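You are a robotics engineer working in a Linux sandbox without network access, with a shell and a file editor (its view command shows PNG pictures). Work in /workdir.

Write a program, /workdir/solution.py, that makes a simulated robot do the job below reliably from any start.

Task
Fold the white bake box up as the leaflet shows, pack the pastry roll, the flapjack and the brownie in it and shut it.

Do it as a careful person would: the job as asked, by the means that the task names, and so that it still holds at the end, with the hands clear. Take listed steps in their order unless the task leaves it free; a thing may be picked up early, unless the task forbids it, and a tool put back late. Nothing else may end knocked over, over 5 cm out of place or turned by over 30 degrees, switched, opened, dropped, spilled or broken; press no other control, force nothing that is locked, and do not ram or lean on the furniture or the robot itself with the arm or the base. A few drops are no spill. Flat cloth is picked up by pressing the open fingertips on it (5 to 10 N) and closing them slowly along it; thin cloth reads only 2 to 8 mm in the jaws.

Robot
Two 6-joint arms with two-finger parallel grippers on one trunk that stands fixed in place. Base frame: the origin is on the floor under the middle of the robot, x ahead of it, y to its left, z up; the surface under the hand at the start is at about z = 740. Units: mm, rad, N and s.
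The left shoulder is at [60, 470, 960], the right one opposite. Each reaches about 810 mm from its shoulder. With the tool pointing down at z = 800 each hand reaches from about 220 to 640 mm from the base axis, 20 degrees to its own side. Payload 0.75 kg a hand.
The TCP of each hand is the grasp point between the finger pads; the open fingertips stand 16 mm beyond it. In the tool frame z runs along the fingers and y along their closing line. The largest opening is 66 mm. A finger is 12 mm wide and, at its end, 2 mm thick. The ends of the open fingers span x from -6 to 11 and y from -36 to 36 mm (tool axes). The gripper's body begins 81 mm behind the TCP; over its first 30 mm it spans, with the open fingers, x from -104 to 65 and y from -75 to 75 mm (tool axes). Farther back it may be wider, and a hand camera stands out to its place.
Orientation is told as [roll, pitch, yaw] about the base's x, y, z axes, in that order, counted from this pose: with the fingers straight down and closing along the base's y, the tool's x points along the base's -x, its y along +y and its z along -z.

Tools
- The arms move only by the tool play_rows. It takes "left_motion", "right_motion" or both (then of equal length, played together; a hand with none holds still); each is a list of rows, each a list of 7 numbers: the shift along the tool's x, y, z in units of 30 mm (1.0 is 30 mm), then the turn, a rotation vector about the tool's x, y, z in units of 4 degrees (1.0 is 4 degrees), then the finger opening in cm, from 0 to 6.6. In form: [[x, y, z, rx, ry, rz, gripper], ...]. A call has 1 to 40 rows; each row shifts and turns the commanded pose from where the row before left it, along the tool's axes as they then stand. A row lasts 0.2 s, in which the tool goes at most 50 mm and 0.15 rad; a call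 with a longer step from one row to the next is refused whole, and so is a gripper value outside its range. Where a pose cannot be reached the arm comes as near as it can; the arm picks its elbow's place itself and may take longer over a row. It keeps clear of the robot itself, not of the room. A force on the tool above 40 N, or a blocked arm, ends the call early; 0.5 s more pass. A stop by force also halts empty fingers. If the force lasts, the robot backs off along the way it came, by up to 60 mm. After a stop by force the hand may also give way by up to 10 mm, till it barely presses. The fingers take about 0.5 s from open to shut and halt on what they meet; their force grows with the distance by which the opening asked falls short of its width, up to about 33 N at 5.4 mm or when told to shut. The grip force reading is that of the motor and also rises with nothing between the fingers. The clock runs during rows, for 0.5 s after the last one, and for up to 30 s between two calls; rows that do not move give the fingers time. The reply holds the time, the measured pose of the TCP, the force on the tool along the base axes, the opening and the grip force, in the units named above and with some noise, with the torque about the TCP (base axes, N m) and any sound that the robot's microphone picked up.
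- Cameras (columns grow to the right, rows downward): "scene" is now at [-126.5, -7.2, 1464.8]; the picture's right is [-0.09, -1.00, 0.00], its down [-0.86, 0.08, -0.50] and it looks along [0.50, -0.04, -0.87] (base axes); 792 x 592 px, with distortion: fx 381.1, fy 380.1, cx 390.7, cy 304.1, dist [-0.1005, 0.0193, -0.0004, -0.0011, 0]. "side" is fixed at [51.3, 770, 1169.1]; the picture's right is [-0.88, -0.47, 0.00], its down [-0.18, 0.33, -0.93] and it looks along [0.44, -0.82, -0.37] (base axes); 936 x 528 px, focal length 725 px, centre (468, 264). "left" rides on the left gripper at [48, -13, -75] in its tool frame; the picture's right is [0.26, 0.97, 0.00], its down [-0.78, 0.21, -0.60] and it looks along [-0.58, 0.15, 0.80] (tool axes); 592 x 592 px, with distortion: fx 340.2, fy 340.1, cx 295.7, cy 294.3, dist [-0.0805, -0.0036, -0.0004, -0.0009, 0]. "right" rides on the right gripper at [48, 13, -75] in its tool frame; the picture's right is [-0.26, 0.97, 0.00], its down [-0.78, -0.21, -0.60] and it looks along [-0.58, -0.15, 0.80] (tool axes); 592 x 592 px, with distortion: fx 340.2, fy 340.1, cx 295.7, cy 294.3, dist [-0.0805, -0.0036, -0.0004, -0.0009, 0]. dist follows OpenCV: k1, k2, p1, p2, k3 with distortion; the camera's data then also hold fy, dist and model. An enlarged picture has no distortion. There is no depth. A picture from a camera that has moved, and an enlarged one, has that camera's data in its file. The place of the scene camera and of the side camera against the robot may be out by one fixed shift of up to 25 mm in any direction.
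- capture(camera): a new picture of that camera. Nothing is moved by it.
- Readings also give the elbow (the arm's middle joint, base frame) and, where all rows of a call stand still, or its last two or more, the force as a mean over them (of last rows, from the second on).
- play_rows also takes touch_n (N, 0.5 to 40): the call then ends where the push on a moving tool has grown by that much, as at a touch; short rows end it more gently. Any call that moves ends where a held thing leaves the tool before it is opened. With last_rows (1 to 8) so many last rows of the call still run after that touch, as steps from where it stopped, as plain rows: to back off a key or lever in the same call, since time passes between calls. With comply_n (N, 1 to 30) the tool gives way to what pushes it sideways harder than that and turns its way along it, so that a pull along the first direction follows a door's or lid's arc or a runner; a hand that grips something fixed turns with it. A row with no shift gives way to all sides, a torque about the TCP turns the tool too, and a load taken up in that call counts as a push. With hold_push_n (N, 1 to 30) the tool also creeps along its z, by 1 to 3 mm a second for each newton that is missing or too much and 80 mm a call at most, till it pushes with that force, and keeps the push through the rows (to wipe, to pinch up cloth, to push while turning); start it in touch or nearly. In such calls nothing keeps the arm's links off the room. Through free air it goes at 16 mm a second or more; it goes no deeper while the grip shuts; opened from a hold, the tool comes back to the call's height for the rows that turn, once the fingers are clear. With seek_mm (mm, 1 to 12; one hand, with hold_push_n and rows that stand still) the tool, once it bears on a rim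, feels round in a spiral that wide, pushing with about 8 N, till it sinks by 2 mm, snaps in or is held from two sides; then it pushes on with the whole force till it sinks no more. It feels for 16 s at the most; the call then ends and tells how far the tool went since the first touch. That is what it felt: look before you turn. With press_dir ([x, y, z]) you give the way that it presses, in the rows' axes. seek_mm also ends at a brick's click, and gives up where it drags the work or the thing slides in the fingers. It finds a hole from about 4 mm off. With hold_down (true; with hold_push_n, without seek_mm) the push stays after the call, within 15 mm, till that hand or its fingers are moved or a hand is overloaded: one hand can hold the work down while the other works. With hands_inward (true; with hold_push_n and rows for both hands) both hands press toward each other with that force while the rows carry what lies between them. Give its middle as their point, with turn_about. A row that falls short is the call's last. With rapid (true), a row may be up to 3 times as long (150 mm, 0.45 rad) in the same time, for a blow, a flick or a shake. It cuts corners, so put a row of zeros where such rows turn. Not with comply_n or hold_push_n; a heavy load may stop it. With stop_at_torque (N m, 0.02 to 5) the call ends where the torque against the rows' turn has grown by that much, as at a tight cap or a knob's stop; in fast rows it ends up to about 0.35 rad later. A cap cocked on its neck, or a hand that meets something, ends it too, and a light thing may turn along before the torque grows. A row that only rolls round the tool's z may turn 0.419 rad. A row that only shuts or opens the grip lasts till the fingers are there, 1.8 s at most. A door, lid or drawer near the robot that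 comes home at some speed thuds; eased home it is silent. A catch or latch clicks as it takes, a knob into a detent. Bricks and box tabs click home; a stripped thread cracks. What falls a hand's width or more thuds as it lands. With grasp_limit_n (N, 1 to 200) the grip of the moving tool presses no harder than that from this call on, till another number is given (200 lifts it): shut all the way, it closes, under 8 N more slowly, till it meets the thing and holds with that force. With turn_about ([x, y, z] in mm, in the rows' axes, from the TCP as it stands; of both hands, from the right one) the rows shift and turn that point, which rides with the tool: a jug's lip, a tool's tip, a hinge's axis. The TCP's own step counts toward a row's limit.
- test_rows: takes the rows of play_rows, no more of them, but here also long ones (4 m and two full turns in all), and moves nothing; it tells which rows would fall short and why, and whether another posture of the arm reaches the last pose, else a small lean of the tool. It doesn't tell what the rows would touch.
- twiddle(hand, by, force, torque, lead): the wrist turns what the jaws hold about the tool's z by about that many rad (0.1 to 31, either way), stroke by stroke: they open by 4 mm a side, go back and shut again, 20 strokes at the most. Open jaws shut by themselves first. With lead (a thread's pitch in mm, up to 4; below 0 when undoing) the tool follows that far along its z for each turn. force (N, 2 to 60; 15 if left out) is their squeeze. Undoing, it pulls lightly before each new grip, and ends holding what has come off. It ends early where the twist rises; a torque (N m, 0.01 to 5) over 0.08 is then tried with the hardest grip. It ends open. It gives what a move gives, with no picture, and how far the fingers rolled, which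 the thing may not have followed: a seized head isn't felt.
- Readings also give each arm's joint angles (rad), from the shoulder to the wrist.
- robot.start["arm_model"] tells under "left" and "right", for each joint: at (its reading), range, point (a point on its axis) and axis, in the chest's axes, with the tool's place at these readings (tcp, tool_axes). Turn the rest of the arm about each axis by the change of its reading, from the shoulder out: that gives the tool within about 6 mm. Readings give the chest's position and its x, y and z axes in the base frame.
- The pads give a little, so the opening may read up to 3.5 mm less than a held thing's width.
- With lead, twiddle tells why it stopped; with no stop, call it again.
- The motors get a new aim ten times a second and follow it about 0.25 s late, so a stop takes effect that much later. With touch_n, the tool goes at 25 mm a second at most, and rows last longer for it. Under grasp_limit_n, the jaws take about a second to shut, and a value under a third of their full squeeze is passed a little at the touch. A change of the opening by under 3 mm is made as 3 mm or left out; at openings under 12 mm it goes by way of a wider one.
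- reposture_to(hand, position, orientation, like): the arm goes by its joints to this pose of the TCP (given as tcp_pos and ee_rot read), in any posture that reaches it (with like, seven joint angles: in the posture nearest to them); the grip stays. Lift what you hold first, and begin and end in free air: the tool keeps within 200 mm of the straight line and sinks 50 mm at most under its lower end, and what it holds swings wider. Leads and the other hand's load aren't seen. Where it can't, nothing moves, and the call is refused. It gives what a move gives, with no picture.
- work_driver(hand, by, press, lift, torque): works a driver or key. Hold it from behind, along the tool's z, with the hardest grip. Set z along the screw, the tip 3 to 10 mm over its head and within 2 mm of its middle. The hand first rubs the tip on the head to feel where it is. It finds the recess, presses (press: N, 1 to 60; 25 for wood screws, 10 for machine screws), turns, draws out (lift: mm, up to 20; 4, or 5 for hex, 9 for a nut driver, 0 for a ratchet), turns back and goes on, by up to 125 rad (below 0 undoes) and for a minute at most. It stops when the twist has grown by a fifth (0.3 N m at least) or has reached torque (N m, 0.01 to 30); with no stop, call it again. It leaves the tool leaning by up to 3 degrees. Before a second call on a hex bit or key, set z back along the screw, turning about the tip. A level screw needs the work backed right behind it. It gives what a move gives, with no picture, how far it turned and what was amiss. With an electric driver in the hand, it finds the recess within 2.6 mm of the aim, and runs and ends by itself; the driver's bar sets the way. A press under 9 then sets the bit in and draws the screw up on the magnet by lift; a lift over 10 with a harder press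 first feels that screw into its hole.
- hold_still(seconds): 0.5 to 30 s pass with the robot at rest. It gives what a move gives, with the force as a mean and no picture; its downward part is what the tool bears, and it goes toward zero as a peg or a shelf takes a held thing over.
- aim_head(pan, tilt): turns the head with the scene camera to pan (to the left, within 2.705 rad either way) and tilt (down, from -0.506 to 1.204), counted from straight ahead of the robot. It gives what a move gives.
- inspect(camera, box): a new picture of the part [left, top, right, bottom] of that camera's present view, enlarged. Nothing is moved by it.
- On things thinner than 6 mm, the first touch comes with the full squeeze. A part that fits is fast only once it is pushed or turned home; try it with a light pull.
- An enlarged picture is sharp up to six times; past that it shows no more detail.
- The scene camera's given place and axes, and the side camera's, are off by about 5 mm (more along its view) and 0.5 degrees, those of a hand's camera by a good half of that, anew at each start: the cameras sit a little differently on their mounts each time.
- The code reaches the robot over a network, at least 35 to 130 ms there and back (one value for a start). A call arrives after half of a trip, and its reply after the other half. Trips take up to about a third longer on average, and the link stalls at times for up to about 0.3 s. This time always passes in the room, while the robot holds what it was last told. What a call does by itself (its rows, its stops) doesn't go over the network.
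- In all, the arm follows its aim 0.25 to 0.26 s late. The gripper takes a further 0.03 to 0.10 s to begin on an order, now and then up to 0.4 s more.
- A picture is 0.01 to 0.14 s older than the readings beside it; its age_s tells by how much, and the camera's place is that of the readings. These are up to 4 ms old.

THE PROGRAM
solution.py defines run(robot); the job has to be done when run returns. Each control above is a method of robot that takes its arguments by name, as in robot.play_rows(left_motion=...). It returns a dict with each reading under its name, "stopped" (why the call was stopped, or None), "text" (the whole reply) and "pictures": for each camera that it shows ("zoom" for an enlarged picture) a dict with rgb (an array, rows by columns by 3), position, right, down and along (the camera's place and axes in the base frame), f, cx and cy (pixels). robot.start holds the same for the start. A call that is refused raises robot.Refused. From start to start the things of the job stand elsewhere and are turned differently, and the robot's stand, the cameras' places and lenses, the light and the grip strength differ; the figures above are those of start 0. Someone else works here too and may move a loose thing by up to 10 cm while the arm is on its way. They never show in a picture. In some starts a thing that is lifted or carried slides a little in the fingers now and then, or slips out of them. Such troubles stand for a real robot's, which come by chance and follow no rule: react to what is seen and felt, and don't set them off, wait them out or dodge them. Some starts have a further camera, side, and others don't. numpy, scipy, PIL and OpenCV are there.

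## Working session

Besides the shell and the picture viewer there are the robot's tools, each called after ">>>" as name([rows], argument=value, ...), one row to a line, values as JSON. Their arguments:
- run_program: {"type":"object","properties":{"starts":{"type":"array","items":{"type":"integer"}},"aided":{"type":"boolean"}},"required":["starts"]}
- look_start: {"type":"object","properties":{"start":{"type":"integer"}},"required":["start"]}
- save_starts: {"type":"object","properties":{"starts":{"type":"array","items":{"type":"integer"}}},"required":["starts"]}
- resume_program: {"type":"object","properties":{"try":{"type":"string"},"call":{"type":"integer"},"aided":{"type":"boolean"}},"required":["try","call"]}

Start 0 reads:
time: 0.0
left_tcp_pos: [426.9, 390.4, 1012.1]
left_ee_rot: [0.002, 0.007, 0.0]
left_contact_force: [-1.8, 0.1, -1.2]
left_wrist_torque: [0.0, -0.01, 0.01]
left_opening: 66.1
left_finger_force: 0.2
left_joint angles: [0.213, 0.07, 0.0, 1.646, 0.0, 1.435, 0.213]
left_elbow: [138.0, 453.0, 1254.9]
right_tcp_pos: [350.4, -50.8, 1023.4]
right_ee_rot: [-0.012, 0.009, 0.004]
right_contact_force: [0.5, 1.5, 0.3]
right_wrist_torque: [-0.06, 0.07, 0.0]
right_opening: 66.1
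right_finger_force: 0.1
right_joint angles: [0.965, 0.59, 0.0, 0.826, 0.0, 1.742, 0.962]
right_elbow: [183.1, -292.0, 1176.1]
chest position: [0.3, 0.1, 960.1]
chest axes: [[1.0, 0.0004, 0.0], [-0.0004, 1.0, 0.0], [0.0, 0.0, 1.0]]
head pan, tilt: [-0.089, 1.047]
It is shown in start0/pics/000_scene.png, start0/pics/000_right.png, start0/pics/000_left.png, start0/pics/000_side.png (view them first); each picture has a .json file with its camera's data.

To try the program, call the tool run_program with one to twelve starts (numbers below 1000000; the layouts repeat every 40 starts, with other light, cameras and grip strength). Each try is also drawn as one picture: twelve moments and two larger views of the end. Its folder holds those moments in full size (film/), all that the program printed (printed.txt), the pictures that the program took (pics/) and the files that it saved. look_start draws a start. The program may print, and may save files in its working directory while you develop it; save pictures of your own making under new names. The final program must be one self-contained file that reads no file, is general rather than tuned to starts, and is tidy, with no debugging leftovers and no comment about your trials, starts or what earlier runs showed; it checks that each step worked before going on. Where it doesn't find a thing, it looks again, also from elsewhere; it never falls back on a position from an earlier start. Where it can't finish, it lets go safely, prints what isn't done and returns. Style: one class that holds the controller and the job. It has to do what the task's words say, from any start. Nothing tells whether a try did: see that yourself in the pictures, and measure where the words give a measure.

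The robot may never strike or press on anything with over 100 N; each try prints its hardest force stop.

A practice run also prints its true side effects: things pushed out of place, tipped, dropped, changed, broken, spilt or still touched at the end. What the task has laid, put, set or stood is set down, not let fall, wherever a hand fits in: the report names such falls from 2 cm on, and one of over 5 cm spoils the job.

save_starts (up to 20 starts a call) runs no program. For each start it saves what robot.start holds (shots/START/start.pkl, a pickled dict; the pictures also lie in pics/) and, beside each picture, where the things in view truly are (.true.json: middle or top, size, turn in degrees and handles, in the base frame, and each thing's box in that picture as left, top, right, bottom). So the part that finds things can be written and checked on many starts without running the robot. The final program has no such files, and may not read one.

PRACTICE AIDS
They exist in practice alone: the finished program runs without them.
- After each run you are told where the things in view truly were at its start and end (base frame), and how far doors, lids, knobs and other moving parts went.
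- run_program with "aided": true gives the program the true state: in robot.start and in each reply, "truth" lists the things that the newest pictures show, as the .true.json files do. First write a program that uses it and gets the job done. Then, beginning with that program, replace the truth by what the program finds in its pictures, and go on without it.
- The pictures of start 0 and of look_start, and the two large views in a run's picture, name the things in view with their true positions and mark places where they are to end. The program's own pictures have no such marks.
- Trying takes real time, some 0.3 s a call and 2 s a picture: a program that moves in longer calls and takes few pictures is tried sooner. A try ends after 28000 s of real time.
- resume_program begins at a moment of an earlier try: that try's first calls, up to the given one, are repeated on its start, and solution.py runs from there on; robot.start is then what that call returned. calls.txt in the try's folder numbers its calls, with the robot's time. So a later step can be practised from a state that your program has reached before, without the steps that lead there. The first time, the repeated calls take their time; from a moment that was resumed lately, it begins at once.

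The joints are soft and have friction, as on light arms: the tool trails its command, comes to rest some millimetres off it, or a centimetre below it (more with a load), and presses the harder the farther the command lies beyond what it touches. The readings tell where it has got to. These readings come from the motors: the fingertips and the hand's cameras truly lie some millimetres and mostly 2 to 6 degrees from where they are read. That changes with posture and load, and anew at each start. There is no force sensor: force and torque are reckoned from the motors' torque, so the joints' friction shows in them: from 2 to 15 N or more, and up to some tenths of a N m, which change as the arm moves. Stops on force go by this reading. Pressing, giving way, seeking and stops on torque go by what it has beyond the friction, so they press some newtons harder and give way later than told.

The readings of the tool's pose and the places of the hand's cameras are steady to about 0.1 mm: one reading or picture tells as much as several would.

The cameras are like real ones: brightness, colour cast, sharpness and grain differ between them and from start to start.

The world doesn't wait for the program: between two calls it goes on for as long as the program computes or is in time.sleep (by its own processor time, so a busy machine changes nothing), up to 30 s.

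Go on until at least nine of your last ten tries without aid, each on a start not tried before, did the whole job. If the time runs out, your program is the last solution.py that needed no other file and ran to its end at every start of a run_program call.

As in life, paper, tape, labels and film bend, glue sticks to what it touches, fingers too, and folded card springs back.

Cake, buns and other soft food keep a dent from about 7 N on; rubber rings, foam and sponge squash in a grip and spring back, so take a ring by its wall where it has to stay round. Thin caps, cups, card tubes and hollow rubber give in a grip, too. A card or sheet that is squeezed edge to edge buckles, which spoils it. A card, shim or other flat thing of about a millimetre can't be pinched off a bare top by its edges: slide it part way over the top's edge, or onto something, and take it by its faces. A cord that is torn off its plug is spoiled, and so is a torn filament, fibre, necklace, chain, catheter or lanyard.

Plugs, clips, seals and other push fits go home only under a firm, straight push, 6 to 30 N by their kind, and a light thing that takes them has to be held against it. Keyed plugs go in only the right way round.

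```bash
cd /workdir; ls -laR . | head -50; nproc; free -g; python3 -c "import numpy, scipy, cv2, PIL; print(numpy.__version__, scipy.__version__, cv2.__version__, PIL.__version__)"; python3 --version
```

```text
.:
total 16
drwxr-xr-x  4 agent agent 4096 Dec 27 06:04 .
drwxr-xr-x 22 root  root  4096 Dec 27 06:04 ..
drwxr-xr-x  2 agent agent 4096 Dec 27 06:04 pics
drwxr-xr-x  3 agent agent 4096 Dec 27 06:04 start0

./pics:
total 8
drwxr-xr-x 2 agent agent 4096 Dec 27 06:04 .
drwxr-xr-x 4 agent agent 4096 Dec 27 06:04 ..

./start0:
total 12
drwxr-xr-x 3 agent agent 4096 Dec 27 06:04 .
drwxr-xr-x 4 agent agent 4096 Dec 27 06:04 ..
drwxr-xr-x 2 agent agent 4096 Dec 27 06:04 pics

./start0/pics:
total 2320
drwxr-xr-x 2 agent agent   4096 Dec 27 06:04 .
drwxr-xr-x 3 agent agent   4096 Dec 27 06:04 ..
-rw-r--r-- 1 agent agent    277 Jan  1  1970 000_left.json
-rw-r--r-- 1 agent agent 484650 Jan  1  1970 000_left.png
-rw-r--r-- 1 agent agent    277 Jan  1  1970 000_right.json
-rw-r--r-- 1 agent agent 493572 Jan  1  1970 000_right.png
-rw-r--r-- 1 agent agent    277 Jan  1  1970 000_scene.json
-rw-r--r-- 1 agent agent 556783 Jan  1  1970 000_scene.png
-rw-r--r-- 1 agent agent    196 Jan  1  1970 000_side.json
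-rw-r--r-- 1 agent agent 809406 Jan  1  1970 000_side.png
2
               total        used        free      shared  buff/cache   available
Mem:               3           0           3           0           0           3
Swap:              0           0           0
2.3.5 1.16.1 4.12.0 12.3.0
Python 3.13.15
```

View /workdir/start0/pics/000_scene.png

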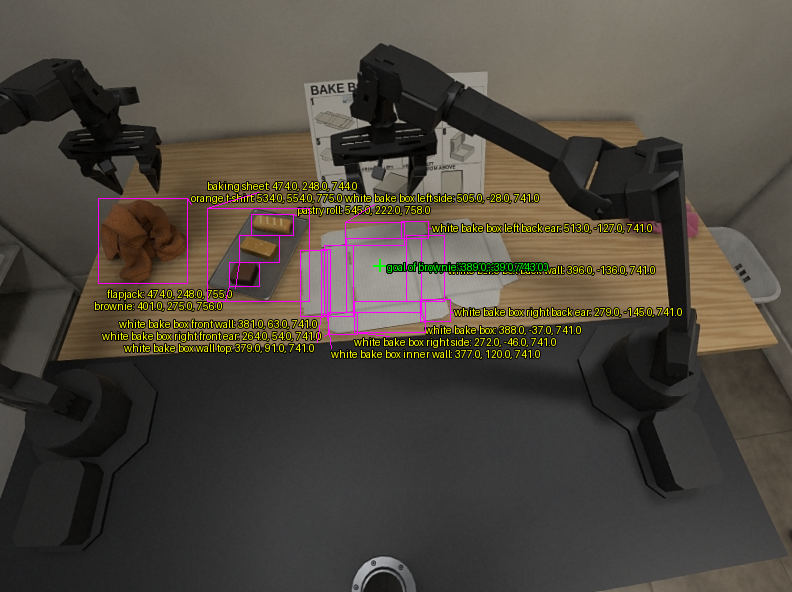

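View /workdir/start0/pics/000_right.png

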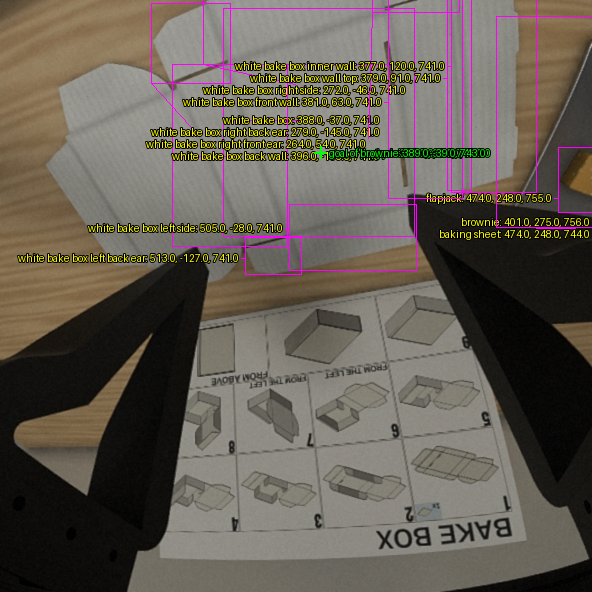

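View /workdir/start0/pics/000_left.png

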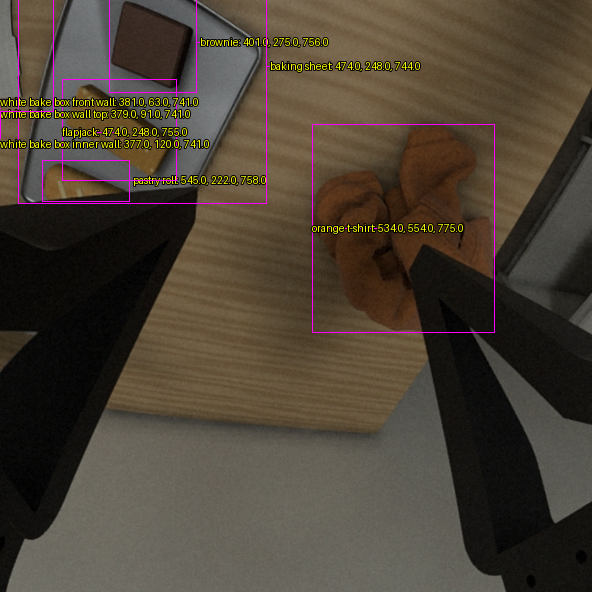

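View /workdir/start0/pics/000_side.png

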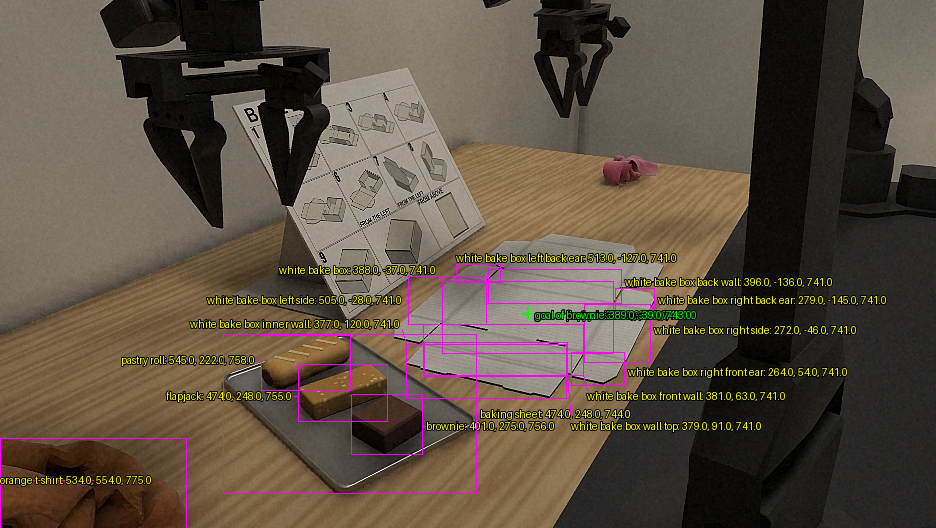

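>>> save_starts(starts=[0,1,2,3,4,5,6,7,8,9,10,11,12,13,14,15,16,17,18,19])

```text
shots/0: start.pkl, pics/000_scene.true.json, pics/000_right.true.json, pics/000_left.true.json, pics/000_side.true.json
shots/1: start.pkl, pics/000_scene.true.json, pics/000_right.true.json, pics/000_left.true.json, pics/000_side.true.json
shots/2: start.pkl, pics/000_scene.true.json, pics/000_right.true.json, pics/000_left.true.json, pics/000_side.true.json
shots/3: start.pkl, pics/000_scene.true.json, pics/000_right.true.json, pics/000_left.true.json, pics/000_side.true.json
shots/4: start.pkl, pics/000_scene.true.json, pics/000_right.true.json, pics/000_left.true.json, pics/000_side.true.json
shots/5: start.pkl, pics/000_scene.true.json, pics/000_right.true.json, pics/000_left.true.json, pics/000_side.true.json
shots/6: start.pkl, pics/000_scene.true.json, pics/000_right.true.json, pics/000_left.true.json, pics/000_side.true.json
shots/7: start.pkl, pics/000_scene.true.json, pics/000_right.true.json, pics/000_left.true.json, pics/000_side.true.json
shots/8: start.pkl, pics/000_scene.true.json, pics/000_right.true.json, pics/000_left.true.json, pics/000_side.true.json
shots/9: start.pkl, pics/000_scene.true.json, pics/000_right.true.json, pics/000_left.true.json, pics/000_side.true.json
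shots/10: start.pkl, pics/000_scene.true.json, pics/000_right.true.json, pics/000_left.true.json, pics/000_side.true.json
shots/11: start.pkl, pics/000_scene.true.json, pics/000_right.true.json, pics/000_left.true.json, pics/000_side.true.json
shots/12: start.pkl, pics/000_scene.true.json, pics/000_right.true.json, pics/000_left.true.json, pics/000_side.true.json
shots/13: start.pkl, pics/000_scene.true.json, pics/000_right.true.json, pics/000_left.true.json, pics/000_side.true.json
shots/14: start.pkl, pics/000_scene.true.json, pics/000_right.true.json, pics/000_left.true.json, pics/000_side.true.json
shots/15: start.pkl, pics/000_scene.true.json, pics/000_right.true.json, pics/000_left.true.json, pics/000_side.true.json
shots/16: start.pkl, pics/000_scene.true.json, pics/000_right.true.json, pics/000_left.true.json, pics/000_side.true.json
shots/17: start.pkl, pics/000_scene.true.json, pics/000_right.true.json, pics/000_left.true.json, pics/000_side.true.json
shots/18: start.pkl, pics/000_scene.true.json, pics/000_right.true.json, pics/000_left.true.json, pics/000_side.true.json
shots/19: start.pkl, pics/000_scene.true.json, pics/000_right.true.json, pics/000_left.true.json, pics/000_side.true.json
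```

```bash
cd /workdir; cat start0/pics/*.json; ls -R shots | head -40
```

```text
{"position": [380.2, 378.3, 1086.6], "right": [-0.2561, 0.9667, 0.0029], "down": [0.7799, 0.2049, 0.5914], "along": [0.5711, 0.1537, -0.8064], "f": 340.2, "cx": 295.7, "cy": 294.3, "fy": 340.1, "dist": [-0.0805, -0.0036, -0.0004, -0.0009, 0], "model": "radial", "age_s": 0.025}{"position": [303.1, -37.9, 1099.0], "right": [0.2531, 0.9673, -0.0143], "down": [0.7811, -0.1957, 0.593], "along": [0.5709, -0.1612, -0.805], "f": 340.2, "cx": 295.7, "cy": 294.3, "fy": 340.1, "dist": [-0.0805, -0.0036, -0.0004, -0.0009, 0], "model": "radial", "age_s": 0.037}{"position": [-126.5, -7.2, 1464.8], "right": [-0.0884, -0.9961, 0.0], "down": [-0.8628, 0.0766, -0.4996], "along": [0.4977, -0.0442, -0.8662], "f": 381.1, "cx": 390.7, "cy": 304.1, "fy": 380.1, "dist": [-0.1005, 0.0193, -0.0004, -0.0011, 0], "model": "radial", "age_s": 0.042}{"position": [51.3, 770.0, 1169.1], "right": [-0.8825, -0.4703, 0.0], "down": [-0.1758, 0.3299, -0.9275], "along": [0.4362, -0.8185, -0.3739], "f": 725.3, "cx": 468.0, "cy": 264.0, "age_s": 0.074}shots:
0
1
10
11
12
13
14
15
16
17
18
19
2
3
4
5
6
7
8
9

shots/0:
pics
start.pkl

shots/0/pics:
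000_left.json
000_left.png
000_left.true.json
000_right.json
000_right.png
000_right.true.json
000_scene.json
000_scene.png
000_scene.true.json
000_side.json
000_side.png
000_side.true.json
```

>>> save_starts(starts=[20,21,22,23,24,25,26,27,28,29,30,31,32,33,34,35,36,37,38,39])

```text
shots/20: start.pkl, pics/000_scene.true.json, pics/000_right.true.json, pics/000_left.true.json, pics/000_side.true.json
shots/21: start.pkl, pics/000_scene.true.json, pics/000_right.true.json, pics/000_left.true.json, pics/000_side.true.json
shots/22: start.pkl, pics/000_scene.true.json, pics/000_right.true.json, pics/000_left.true.json, pics/000_side.true.json
shots/23: start.pkl, pics/000_scene.true.json, pics/000_right.true.json, pics/000_left.true.json, pics/000_side.true.json
shots/24: start.pkl, pics/000_scene.true.json, pics/000_right.true.json, pics/000_left.true.json, pics/000_side.true.json
shots/25: start.pkl, pics/000_scene.true.json, pics/000_right.true.json, pics/000_left.true.json, pics/000_side.true.json
shots/26: start.pkl, pics/000_scene.true.json, pics/000_right.true.json, pics/000_left.true.json, pics/000_side.true.json
shots/27: start.pkl, pics/000_scene.true.json, pics/000_right.true.json, pics/000_left.true.json, pics/000_side.true.json
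shots/28: start.pkl, pics/000_scene.true.json, pics/000_right.true.json, pics/000_left.true.json, pics/000_side.true.json
shots/29: start.pkl, pics/000_scene.true.json, pics/000_right.true.json, pics/000_left.true.json, pics/000_side.true.json
shots/30: start.pkl, pics/000_scene.true.json, pics/000_right.true.json, pics/000_left.true.json, pics/000_side.true.json
shots/31: start.pkl, pics/000_scene.true.json, pics/000_right.true.json, pics/000_left.true.json, pics/000_side.true.json
shots/32: start.pkl, pics/000_scene.true.json, pics/000_right.true.json, pics/000_left.true.json, pics/000_side.true.json
shots/33: start.pkl, pics/000_scene.true.json, pics/000_right.true.json, pics/000_left.true.json, pics/000_side.true.json
shots/34: start.pkl, pics/000_scene.true.json, pics/000_right.true.json, pics/000_left.true.json, pics/000_side.true.json
shots/35: start.pkl, pics/000_scene.true.json, pics/000_right.true.json, pics/000_left.true.json, pics/000_side.true.json
shots/36: start.pkl, pics/000_scene.true.json, pics/000_right.true.json, pics/000_left.true.json, pics/000_side.true.json
shots/37: start.pkl, pics/000_scene.true.json, pics/000_right.true.json, pics/000_left.true.json, pics/000_side.true.json
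shots/38: start.pkl, pics/000_scene.true.json, pics/000_right.true.json, pics/000_left.true.json, pics/000_side.true.json
shots/39: start.pkl, pics/000_scene.true.json, pics/000_right.true.json, pics/000_left.true.json, pics/000_side.true.json
```

```bash
cd /workdir; cat shots/0/pics/000_scene.true.json; echo; python3 -c "
import pickle
d=pickle.load(open('shots/0/start.pkl','rb'))
for k,v in d.items():
    if k=='pictures':
        for c,p in v.items(): print(c,{a:(b.shape if hasattr(b,'shape') else b) for a,b in p.items()})
    else: print(k,':',v)
"
```

```text
{"time_s": 0.0, "things": [{"name": "white bake box", "centre": [388.0, -37.0, 741.0], "size": [183.0, 148.0, 3.0], "yaw": -176.0, "tilt": 0, "foot_top_z": [740.0, 743.0], "box": [346, 238, 421, 312]}, {"name": "pastry roll", "centre": [545.0, 222.0, 758.0], "size": [100.0, 40.0, 28.0], "yaw": -106.0, "tilt": 0, "foot_top_z": [744.0, 772.0], "box": [251, 214, 293, 235]}, {"name": "white bake box inside", "top": [389.0, -39.0, 743.0], "size": [156.0, 111.0], "yaw": -176.0}, {"name": "flapjack", "centre": [474.0, 248.0, 755.0], "size": [85.0, 38.0, 22.0], "yaw": -115.0, "tilt": 0, "foot_top_z": [744.0, 766.0], "box": [239, 235, 279, 262]}, {"name": "brownie", "centre": [401.0, 275.0, 756.0], "size": [52.0, 48.0, 24.0], "yaw": -102.0, "tilt": 0, "foot_top_z": [744.0, 768.0], "box": [229, 262, 259, 286]}, {"name": "white bake box right side", "centre": [272.0, -46.0, 741.0], "moves": "turns", "axis": [-0.08, 1.0, 0.0], "pivot": [297.0, -44.0, 741.0], "now": 0.0, "shut_open": [90.0, 0.0], "box": [354, 301, 425, 332]}, {"name": "white bake box back wall", "centre": [396.0, -136.0, 741.0], "moves": "turns", "axis": [-1.0, -0.08, 0.0], "pivot": [394.0, -111.0, 741.0], "now": -0.0, "shut_open": [90.0, 0.0], "box": [406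, 235, 444, 301]}, {"name": "white bake box front wall", "centre": [381.0, 63.0, 741.0], "moves": "turns", "axis": [1.0, 0.08, 0.0], "pivot": [383.0, 37.0, 741.0], "now": -0.0, "shut_open": [90.0, 0.0], "box": [324, 245, 353, 316]}, {"name": "white bake box right back ear", "centre": [279.0, -145.0, 741.0], "handles": [[285.0, -166.0, 741.0]], "moves": "turns", "axis": [-1.0, -0.08, 0.0], "pivot": [276.0, -116.0, 741.0], "now": 0.0, "shut_open": [90.0, 0.0], "box": [420, 299, 450, 321]}, {"name": "orange t-shirt", "centre": [534.0, 554.0, 775.0], "corners": [[411.0, 536.0, 745.0], [504.0, 439.0, 743.0], [619.0, 605.0, 799.0], [536.0, 651.0, 771.0]], "top_z": 843.0, "own_corners": [[593.0, 579.0, 741.0], [543.0, 531.0, 741.0], [428.0, 565.0, 741.0], [509.0, 593.0, 741.0]], "lies_open": 0.17, "neck": [518.0, 575.0, 817.0], "box": [98, 198, 187, 283]}, {"name": "baking sheet", "centre": [474.0, 248.0, 744.0], "size": [160.0, 250.0, 8.0], "yaw": -110.0, "tilt": 0, "foot_top_z": [740.0, 748.0], "box": [207, 208, 309, 301]}, {"name": "white bake box right front ear", "centre": [264.0, 54.0, 741.0], "handles": [[267.0, 77.0, 741.0]], "moves": "turns", "axis": [1.0, 0.08, 0.0], "pivot": [266.0, 25.0, 741.0], "now": -0.0, "shut_open": [90.0, 0.0], "box": [328, 312, 357, 334]}, {"name": "white bake box wall top", "centre": [379.0, 91.0, 741.0], "moves": "turns", "axis": [1.0, 0.08, 0.0], "pivot": [379.0, 88.0, 741.0], "now": -0.0, "shut_open": [90.0, 0.0], "box": [321, 249, 330, 314]}, {"name": "white bake box left side", "centre": [505.0, -28.0, 741.0], "moves": "turns", "axis": [0.08, -1.0, 0.0], "pivot": [480.0, -30.0, 741.0], "now": 0.0, "shut_open": [90.0, 0.0], "box": [345, 222, 404, 245]}, {"name": "white bake box inner wall", "centre": [377.0, 120.0, 741.0], "handles": [[375.0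, 137.0, 741.0]], "moves": "turns", "axis": [1.0, 0.08, 0.0], "pivot": [378.0, 95.0, 741.0], "now": -0.0, "shut_open": [90.0, 0.0], "box": [300, 250, 327, 316]}, {"name": "white bake box left back ear", "centre": [513.0, -127.0, 741.0], "handles": [[504.0, -150.0, 741.0]], "moves": "turns", "axis": [-1.0, -0.08, 0.0], "pivot": [511.0, -99.0, 741.0], "now": 0.0, "shut_open": [90.0, 0.0], "box": [401, 221, 428, 238]}]}
stopped : None
text : time: 0.0
left_tcp_pos: [426.9, 390.4, 1012.1]
left_ee_rot: [0.002, 0.007, 0.0]
left_contact_force: [-1.8, 0.1, -1.2]
left_wrist_torque: [0.0, -0.01, 0.01]
left_opening: 66.1
left_finger_force: 0.2
left_joint angles: [0.213, 0.07, 0.0, 1.646, 0.0, 1.435, 0.213]
left_elbow: [138.0, 453.0, 1254.9]
right_tcp_pos: [350.4, -50.8, 1023.4]
right_ee_rot: [-0.012, 0.009, 0.004]
right_contact_force: [0.5, 1.5, 0.3]
right_wrist_torque: [-0.06, 0.07, 0.0]
right_opening: 66.1
right_finger_force: 0.1
right_joint angles: [0.965, 0.59, 0.0, 0.826, 0.0, 1.742, 0.962]
right_elbow: [183.1, -292.0, 1176.1]
chest position: [0.3, 0.1, 960.1]
chest axes: [[1.0, 0.0004, 0.0], [-0.0004, 1.0, 0.0], [0.0, 0.0, 1.0]]
head pan, tilt: [-0.089, 1.047]
time : 0.0
left_tcp_pos : [426.9, 390.4, 1012.1]
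left_ee_rot : [0.002, 0.007, 0.0]
left_contact_force : [-1.8, 0.1, -1.2]
left_wrist_torque : [0.0, -0.01, 0.01]
left_opening : 66.1
left_finger_force : 0.2
left_joint angles : [0.213, 0.07, 0.0, 1.646, 0.0, 1.435, 0.213]
left_elbow : [138.0, 453.0, 1254.9]
right_tcp_pos : [350.4, -50.8, 1023.4]
right_ee_rot : [-0.012, 0.009, 0.004]
right_contact_force : [0.5, 1.5, 0.3]
right_wrist_torque : [-0.06, 0.07, 0.0]
right_opening : 66.1
right_finger_force : 0.1
right_joint angles : [0.965, 0.59, 0.0, 0.826, 0.0, 1.742, 0.962]
right_elbow : [183.1, -292.0, 1176.1]
chest position : [0.3, 0.1, 960.1]
chest axes : [[1.0, 0.0004, 0.0], [-0.0004, 1.0, 0.0], [0.0, 0.0, 1.0]]
head pan, tilt : [-0.089, 1.047]
scene {'position': (3,), 'right': (3,), 'down': (3,), 'along': (3,), 'f': 381.1, 'cx': 390.7, 'cy': 304.1, 'fy': 380.1, 'dist': (5,), 'model': 'radial', 'age_s': 0.042, 'rgb': (592, 792, 3)}
right {'position': (3,), 'right': (3,), 'down': (3,), 'along': (3,), 'f': 340.2, 'cx': 295.7, 'cy': 294.3, 'fy': 340.1, 'dist': (5,), 'model': 'radial', 'age_s': 0.037, 'rgb': (592, 592, 3)}
left {'position': (3,), 'right': (3,), 'down': (3,), 'along': (3,), 'f': 340.2, 'cx': 295.7, 'cy': 294.3, 'fy': 340.1, 'dist': (5,), 'model': 'radial', 'age_s': 0.025, 'rgb': (592, 592, 3)}
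side {'position': (3,), 'right': (3,), 'down': (3,), 'along': (3,), 'f': 725.3, 'cx': 468.0, 'cy': 264.0, 'age_s': 0.074, 'rgb': (528, 936, 3)}
arm_model : {'left': {'at': [0.2138, 0.06981, 0.0, 1.64567, -0.00052, 1.43501, 0.21258], 'range': [[-3.05433, 3.05433], [-1.81514, 1.22173], [0.0, 0.0], [0.03491, 3.10669], [-3.05433, 3.05433], [-1.8326, 2.19911], [-3.05433, 3.05433]], 'point': [[60.0, 470.0, -48.1], [60.0, 470.0, 0.0], [60.0, 470.0, 0.0], [138.5, 453.0, 295.1], [331.9, 411.0, 266.3], [428.6, 390.0, 251.9], [427.7, 390.2, 147.1]], 'axis': [[0.0, 0.0, -1.0], [0.2121, 0.9772, 0.0], [0.0, 0.0, 0.0], [0.2121, 0.9772, 0.0], [-0.967, 0.2099, 0.1441], [0.2122, 0.9772, 0.0005], [0.0085, -0.0023, 1.0]], 'slides': [False, False, False, False, False, False, False], 'tcp': [427.0, 390.5, 52.1], 'tool_axes': [[-1.0, 0.0005, 0.0077], [0.0005, 1.0, 0.0023], [-0.0077, 0.0023, -1.0]]}, 'right': {'at': [0.96499, 0.58957, 0.0, 0.82484, 0.00087, 1.74219, 0.96185], 'range': [[-3.05433, 3.05433], [-1.81514, 1.22173], [0.0, 0.0], [0.03491, 3.10669], [-3.05433, 3.05433], [-1.8326, 2.19911], [-3.05433, 3.05433]], 'point': [[60.0, -470.0, -48.0], [60.0, -470.0, 0.0], [60.0, -470.0, 0.0], [183.2, -292.2, 216.3], [295.7, -129.8, 247.4], [351.9, -48.6, 263.0], [351.0, -49.8, 158.3]], 'axis': [[0.0, 0.0, 1.0], [-0.822, 0.5694, 0.0], [0.0, 0.0, 0.0], [-0.822, 0.5694, 0.0], [0.5625, 0.812, 0.1559], [-0.8221, 0.5693, 0.0008], [-0.0091, -0.0117, -0.9999]], 'slides': [False, False, False, False, False, False, False], 'tcp': [350.2, -51.0, 63.3], 'tool_axes': [[-1.0, -0.0025, 0.0084], [-0.0026, 0.9999, -0.0117], [-0.0083, -0.0117, -0.9999]]}}
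```

```bash
cd /workdir; mkdir -p v; python3 -c "
import pickle, json, numpy as np, cv2
from PIL import Image
for s in range(40):
    names={}
    for c in ['scene','left','right','side']:
        try: t=json.load(open(f'shots/{s}/pics/000_{c}.true.json'))
        except: continue
        for th in t['things']: names[th['name']]=th
    b=names.get('white bake box')
    d=pickle.load(open(f'shots/{s}/start.pkl','rb'))
    print(s,b['centre'],b['size'],b['yaw'],'sheet',names.get('baking sheet',{}).get('centre'),names.get('baking sheet',{}).get('yaw'),list(d['pictures'].keys()),[n for n in names if 'bake box' not in n and n not in('baking sheet','pastry roll','flapjack','brownie')])
ims=[]
for s in range(40):
    d=pickle.load(open(f'shots/{s}/start.pkl','rb'))
    im=d['pictures']['scene']['rgb'][40:380,60:740].copy()
    cv2.putText(im,str(s),(5,30),0,1,(255,255,0),2)
    ims.append(im)
for k in range(4):
    rows=[np.hstack(ims[k*10+i*2:k*10+i*2+2]) for i in range(5)]
    Image.fromarray(np.vstack(rows)).save(f'v/scenes{k}.png')
"
```

```text
0 [388.0, -37.0, 741.0] [183.0, 148.0, 3.0] -176.0 sheet [474.0, 248.0, 744.0] -110.0 ['scene', 'right', 'left', 'side'] ['orange t-shirt']
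1 [410.0, -187.0, 741.0] [183.0, 148.0, 3.0] -177.0 sheet [451.0, 197.0, 744.0] 48.0 ['scene', 'right', 'left', 'side'] []
2 [417.0, -145.0, 741.0] [183.0, 148.0, 3.0] -175.0 sheet None None ['scene', 'right', 'left', 'side'] []
3 [444.0, -196.0, 741.0] [183.0, 148.0, 3.0] 24.0 sheet [496.0, 262.0, 744.0] -10.0 ['scene', 'right', 'left', 'side'] []
4 [480.0, -137.0, 741.0] [183.0, 148.0, 3.0] -173.0 sheet [500.0, 169.0, 744.0] -72.0 ['scene', 'right', 'left', 'side'] []
5 [401.0, -108.0, 741.0] [183.0, 148.0, 3.0] 160.0 sheet [369.0, 180.0, 744.0] -75.0 ['scene', 'right', 'left', 'side'] []
6 [416.0, -116.0, 741.0] [183.0, 148.0, 3.0] -164.0 sheet [396.0, 252.0, 744.0] 76.0 ['scene', 'right', 'left', 'side'] []
7 [437.0, -79.0, 741.0] [183.0, 148.0, 3.0] 153.0 sheet [422.0, 235.0, 744.0] 110.0 ['scene', 'right', 'left', 'side'] []
8 [390.0, -115.0, 741.0] [183.0, 148.0, 3.0] 140.0 sheet [392.0, 274.0, 744.0] -117.0 ['scene', 'right', 'left', 'side'] []
9 [421.0, -256.0, 741.0] [183.0, 148.0, 3.0] 157.0 sheet [448.0, 180.0, 744.0] 160.0 ['scene', 'right', 'left', 'side'] []
10 [397.0, -114.0, 741.0] [183.0, 148.0, 3.0] 154.0 sheet [524.0, 218.0, 744.0] 17.0 ['scene', 'right', 'left', 'side'] []
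11 [404.0, -85.0, 741.0] [183.0, 148.0, 3.0] 178.0 sheet [433.0, 260.0, 744.0] 28.0 ['scene', 'right', 'left', 'side'] ['orange t-shirt']
12 [448.0, -120.0, 741.0] [183.0, 148.0, 3.0] -158.0 sheet [396.0, 188.0, 744.0] -102.0 ['scene', 'right', 'left', 'side'] ['orange t-shirt']
13 [437.0, -146.0, 741.0] [183.0, 148.0, 3.0] -161.0 sheet None None ['scene', 'right', 'left', 'side'] []
14 [412.0, -156.0, 741.0] [183.0, 148.0, 3.0] 167.0 sheet None None ['scene', 'right', 'left', 'side'] []
15 [395.0, -103.0, 741.0] [183.0, 148.0, 3.0] 175.0 sheet [487.0, 256.0, 744.0] -2.0 ['scene', 'right', 'left', 'side'] ['orange t-shirt']
16 [400.0, -53.0, 741.0] [183.0, 148.0, 3.0] -178.0 sheet [506.0, 273.0, 744.0] -80.0 ['scene', 'right', 'left', 'side'] []
17 [505.0, -278.0, 741.0] [183.0, 148.0, 3.0] -167.0 sheet [426.0, 130.0, 744.0] -9.0 ['scene', 'right', 'left', 'side'] []
18 [405.0, -265.0, 741.0] [183.0, 148.0, 3.0] 146.0 sheet [458.0, 109.0, 744.0] -65.0 ['scene', 'right', 'left', 'side'] []
19 [395.0, -194.0, 741.0] [183.0, 148.0, 3.0] -179.0 sheet [376.0, 139.0, 744.0] -33.0 ['scene', 'right', 'left', 'side'] ['orange t-shirt']
20 [393.0, -145.0, 741.0] [183.0, 148.0, 3.0] 176.0 sheet [501.0, 270.0, 744.0] 136.0 ['scene', 'right', 'left', 'side'] ['orange t-shirt']
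21 [461.0, -171.0, 741.0] [183.0, 148.0, 3.0] 177.0 sheet [433.0, 167.0, 744.0] -155.0 ['scene', 'right', 'left', 'side'] []
22 [452.0, -207.0, 741.0] [183.0, 148.0, 3.0] -177.0 sheet [414.0, 129.0, 744.0] 9.0 ['scene', 'right', 'left', 'side'] []
23 [437.0, -331.0, 741.0] [183.0, 148.0, 3.0] 146.0 sheet [400.0, 111.0, 744.0] 128.0 ['scene', 'right', 'left', 'side'] []
24 [451.0, -47.0, 741.0] [183.0, 148.0, 3.0] 163.0 sheet [394.0, 313.0, 744.0] -79.0 ['scene', 'right', 'left', 'side'] []
25 [492.0, -261.0, 741.0] [183.0, 148.0, 3.0] -153.0 sheet None None ['scene', 'right', 'left', 'side'] []
26 [441.0, -85.0, 741.0] [183.0, 148.0, 3.0] 145.0 sheet [459.0, 218.0, 744.0] 109.0 ['scene', 'right', 'left', 'side'] []
27 [490.0, -186.0, 741.0] [183.0, 148.0, 3.0] 175.0 sheet [377.0, 80.0, 744.0] -80.0 ['scene', 'right', 'left', 'side'] []
28 [402.0, -119.0, 741.0] [183.0, 148.0, 3.0] -179.0 sheet [424.0, 329.0, 744.0] 60.0 ['scene', 'right', 'left', 'side'] ['orange t-shirt']
29 [396.0, -161.0, 741.0] [183.0, 148.0, 3.0] 157.0 sheet [430.0, 145.0, 744.0] -116.0 ['scene', 'right', 'left', 'side'] []
30 [401.0, -303.0, 741.0] [183.0, 148.0, 3.0] 172.0 sheet [396.0, 99.0, 744.0] 62.0 ['scene', 'right', 'left', 'side'] []
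31 [430.0, -189.0, 741.0] [183.0, 148.0, 3.0] -172.0 sheet [320.0, 212.0, 744.0] -19.0 ['scene', 'right', 'left', 'side'] []
32 [396.0, -249.0, 741.0] [183.0, 148.0, 3.0] 175.0 sheet [377.0, 115.0, 744.0] -14.0 ['scene', 'right', 'left', 'side'] []
33 [392.0, -229.0, 741.0] [183.0, 148.0, 3.0] -167.0 sheet [433.0, 122.0, 744.0] -28.0 ['scene', 'right', 'left', 'side'] []
34 [436.0, -118.0, 741.0] [183.0, 148.0, 3.0] -166.0 sheet [535.0, 177.0, 744.0] -90.0 ['scene', 'right', 'left', 'side'] []
35 [464.0, -83.0, 741.0] [183.0, 148.0, 3.0] 173.0 sheet [542.0, 254.0, 744.0] -29.0 ['scene', 'right', 'left', 'side'] ['orange t-shirt']
36 [405.0, -119.0, 741.0] [183.0, 148.0, 3.0] 165.0 sheet [460.0, 217.0, 744.0] 163.0 ['scene', 'right', 'left', 'side'] []
37 [444.0, -159.0, 741.0] [183.0, 148.0, 3.0] -170.0 sheet [497.0, 272.0, 744.0] 120.0 ['scene', 'right', 'left', 'side'] []
38 [389.0, -33.0, 741.0] [183.0, 148.0, 3.0] 162.0 sheet [436.0, 322.0, 744.0] 47.0 ['scene', 'right', 'left', 'side'] []
39 [423.0, -261.0, 741.0] [183.0, 148.0, 3.0] 153.0 sheet [318.0, 114.0, 744.0] 7.0 ['scene', 'right', 'left', 'side'] []
```

View /workdir/v/scenes0.png

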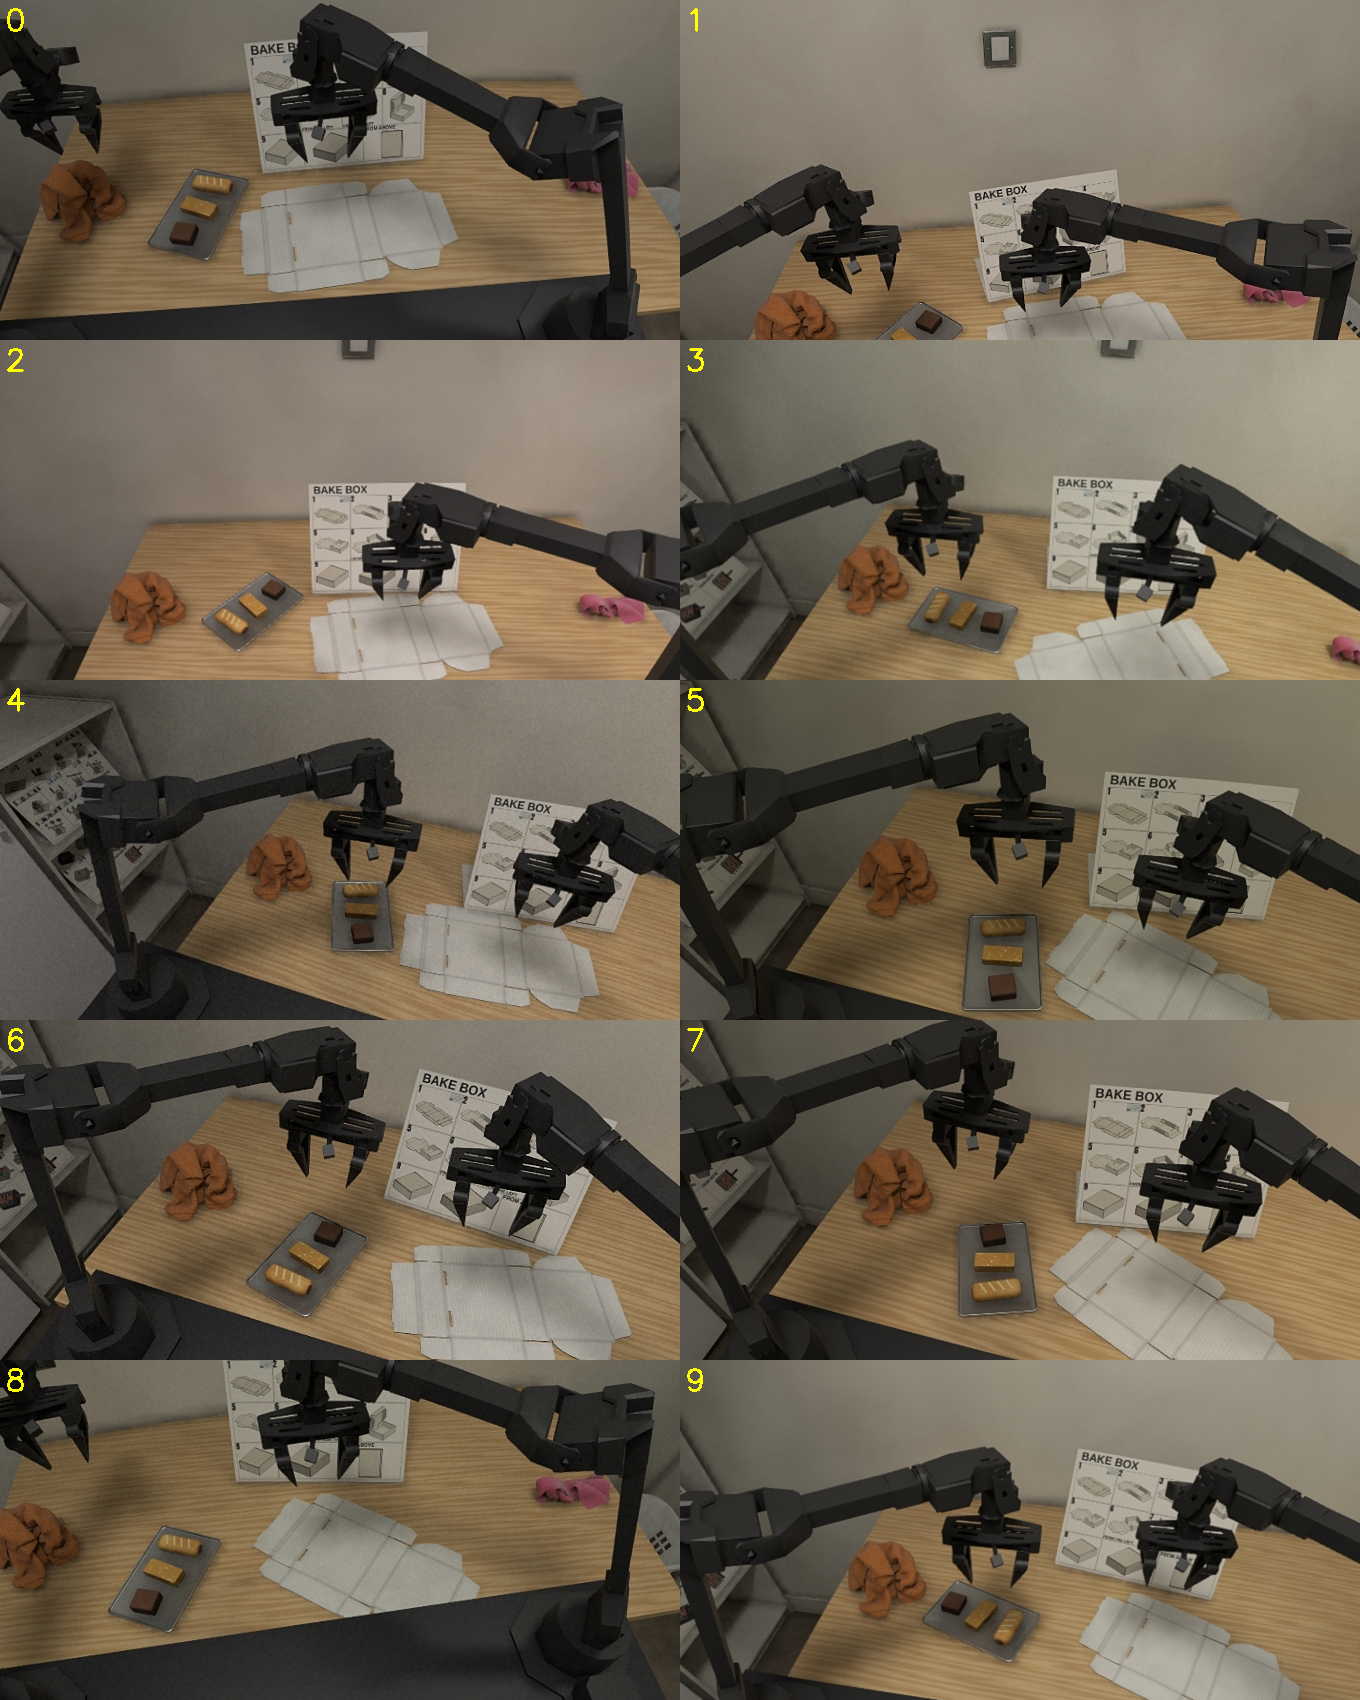

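View /workdir/v/scenes1.png

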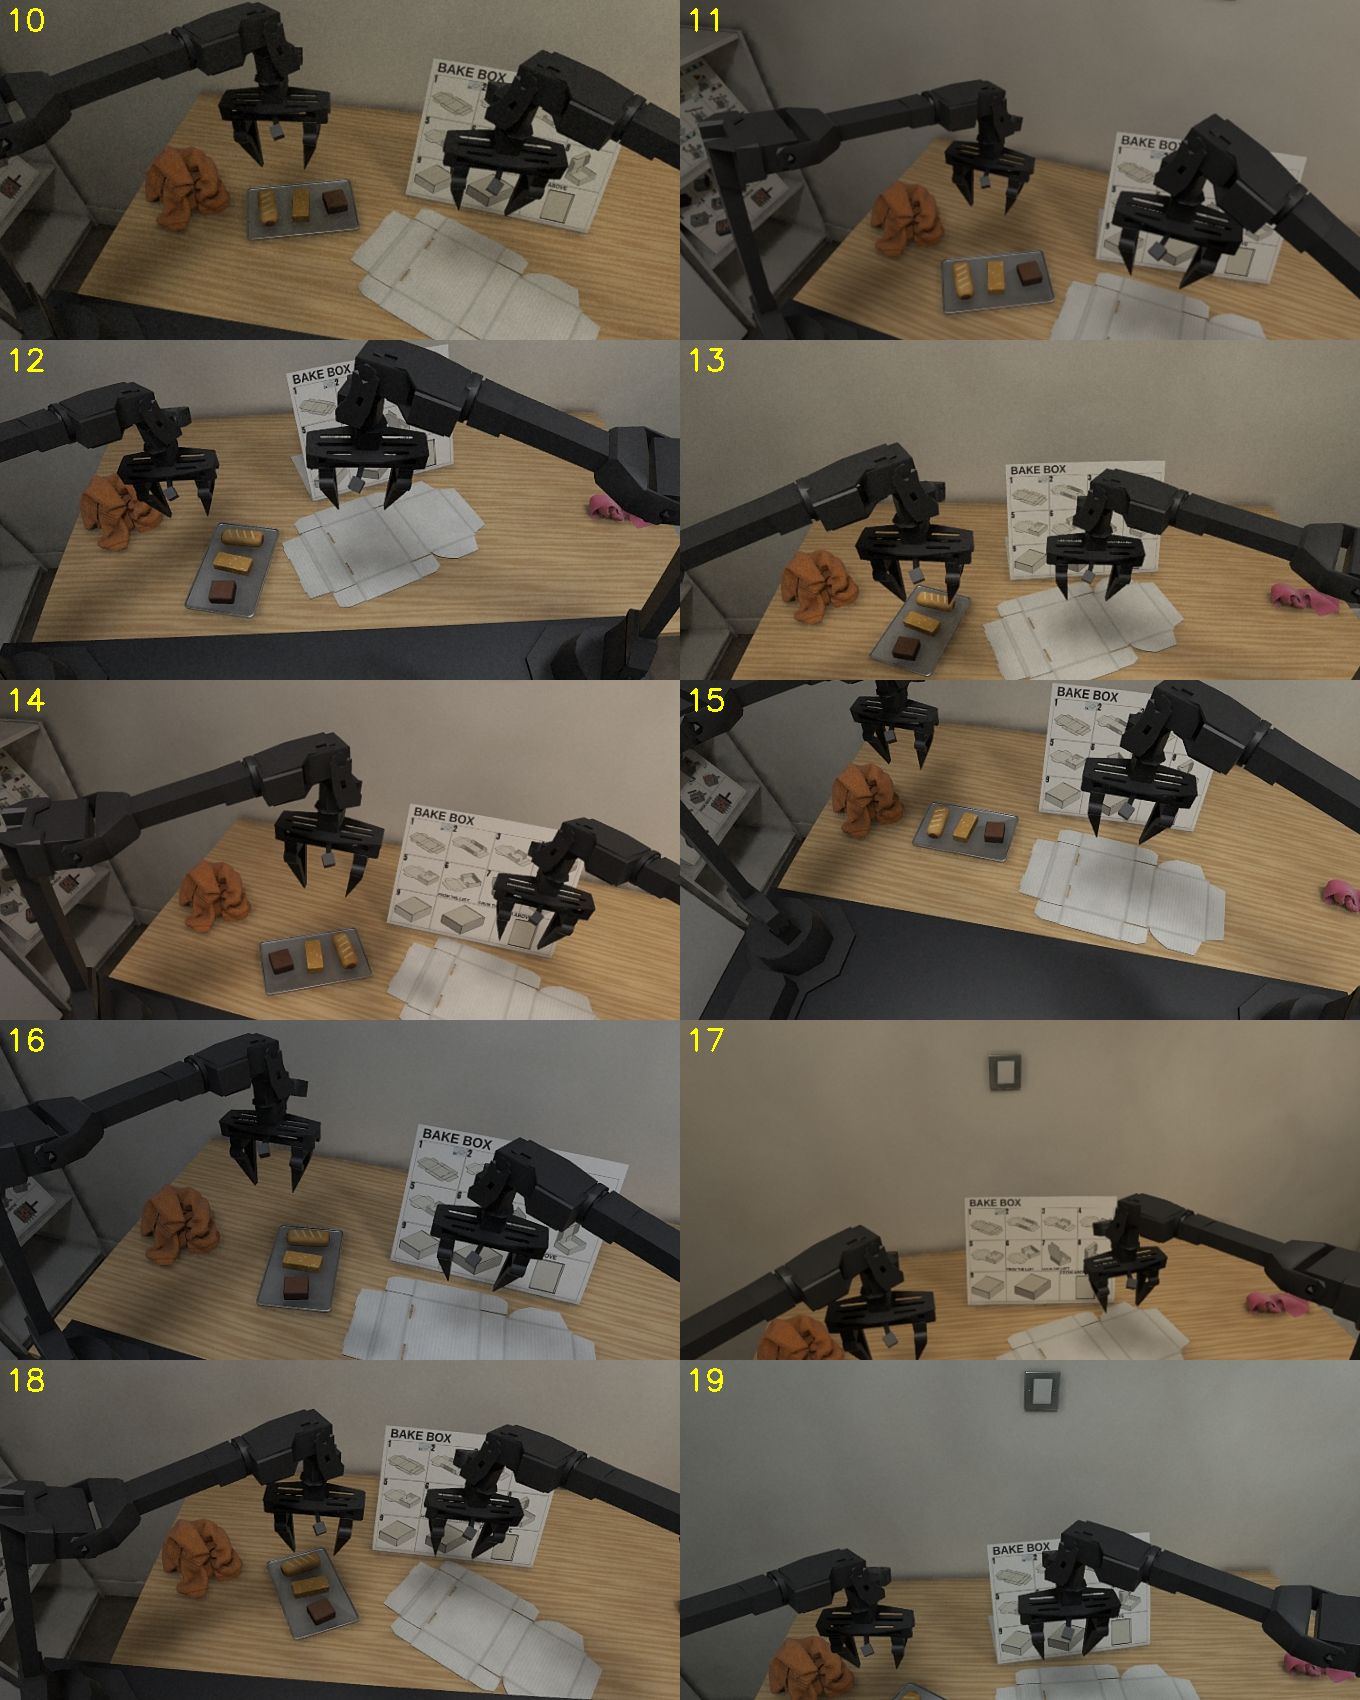

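```bash
cd /workdir; cat > solution.py <<'EOF'
import numpy as np, json, pickle
from PIL import Image
def run(robot):
    print([m for m in dir(robot) if not m.startswith('_')])
    s=robot.start
    print(json.dumps(s.get('truth'),default=str))
    r=robot.reposture_to(hand='right',position=[350,-480,1000],orientation=[0,0,0])
    print(r['text'])
    print(r.keys())
    r=robot.aim_head(pan=-0.05,tilt=0.85)
    print(r['text'], r.get('pictures',{}).keys())
    r=robot.capture(camera='scene')
    p=r['pictures']['scene']
    def proj(P):
        d=np.array(P)-p['position']
        return p['cx']+p['f']*d@p['right']/(d@p['along']),p['cy']+p['f']*d@p['down']/(d@p['along'])
    u,v=proj([640,-50,850]); print(u,v)
    u=int(u);v=int(v)
    for b in ([u-110,v-85,u+110,v+85],[u-100,v-75,u+5,v+5],[u-5,v-75,u+100,v+5],[u-100,v-5,u+5,v+75],[u-5,v-5,u+100,v+75]):
        r=robot.inspect(camera='scene',box=b)
        print(r['text'])
    u,v=proj([390,-130,741]); u=int(u);v=int(v)
    for b in ([u-130,v-95,u+130,v+95],[u-130,v-60,u-10,v+60],[u-50,v-60,u+120,v+60]):
        r=robot.inspect(camera='scene',box=b)
        print(r['text'])
        print(json.dumps(r.get('truth'),default=str))
    print({k:(v.shape if hasattr(v,'shape') and k=='rgb' else v) for k,v in r['pictures']['zoom'].items()})
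EOF
```

```text
(no output)
```

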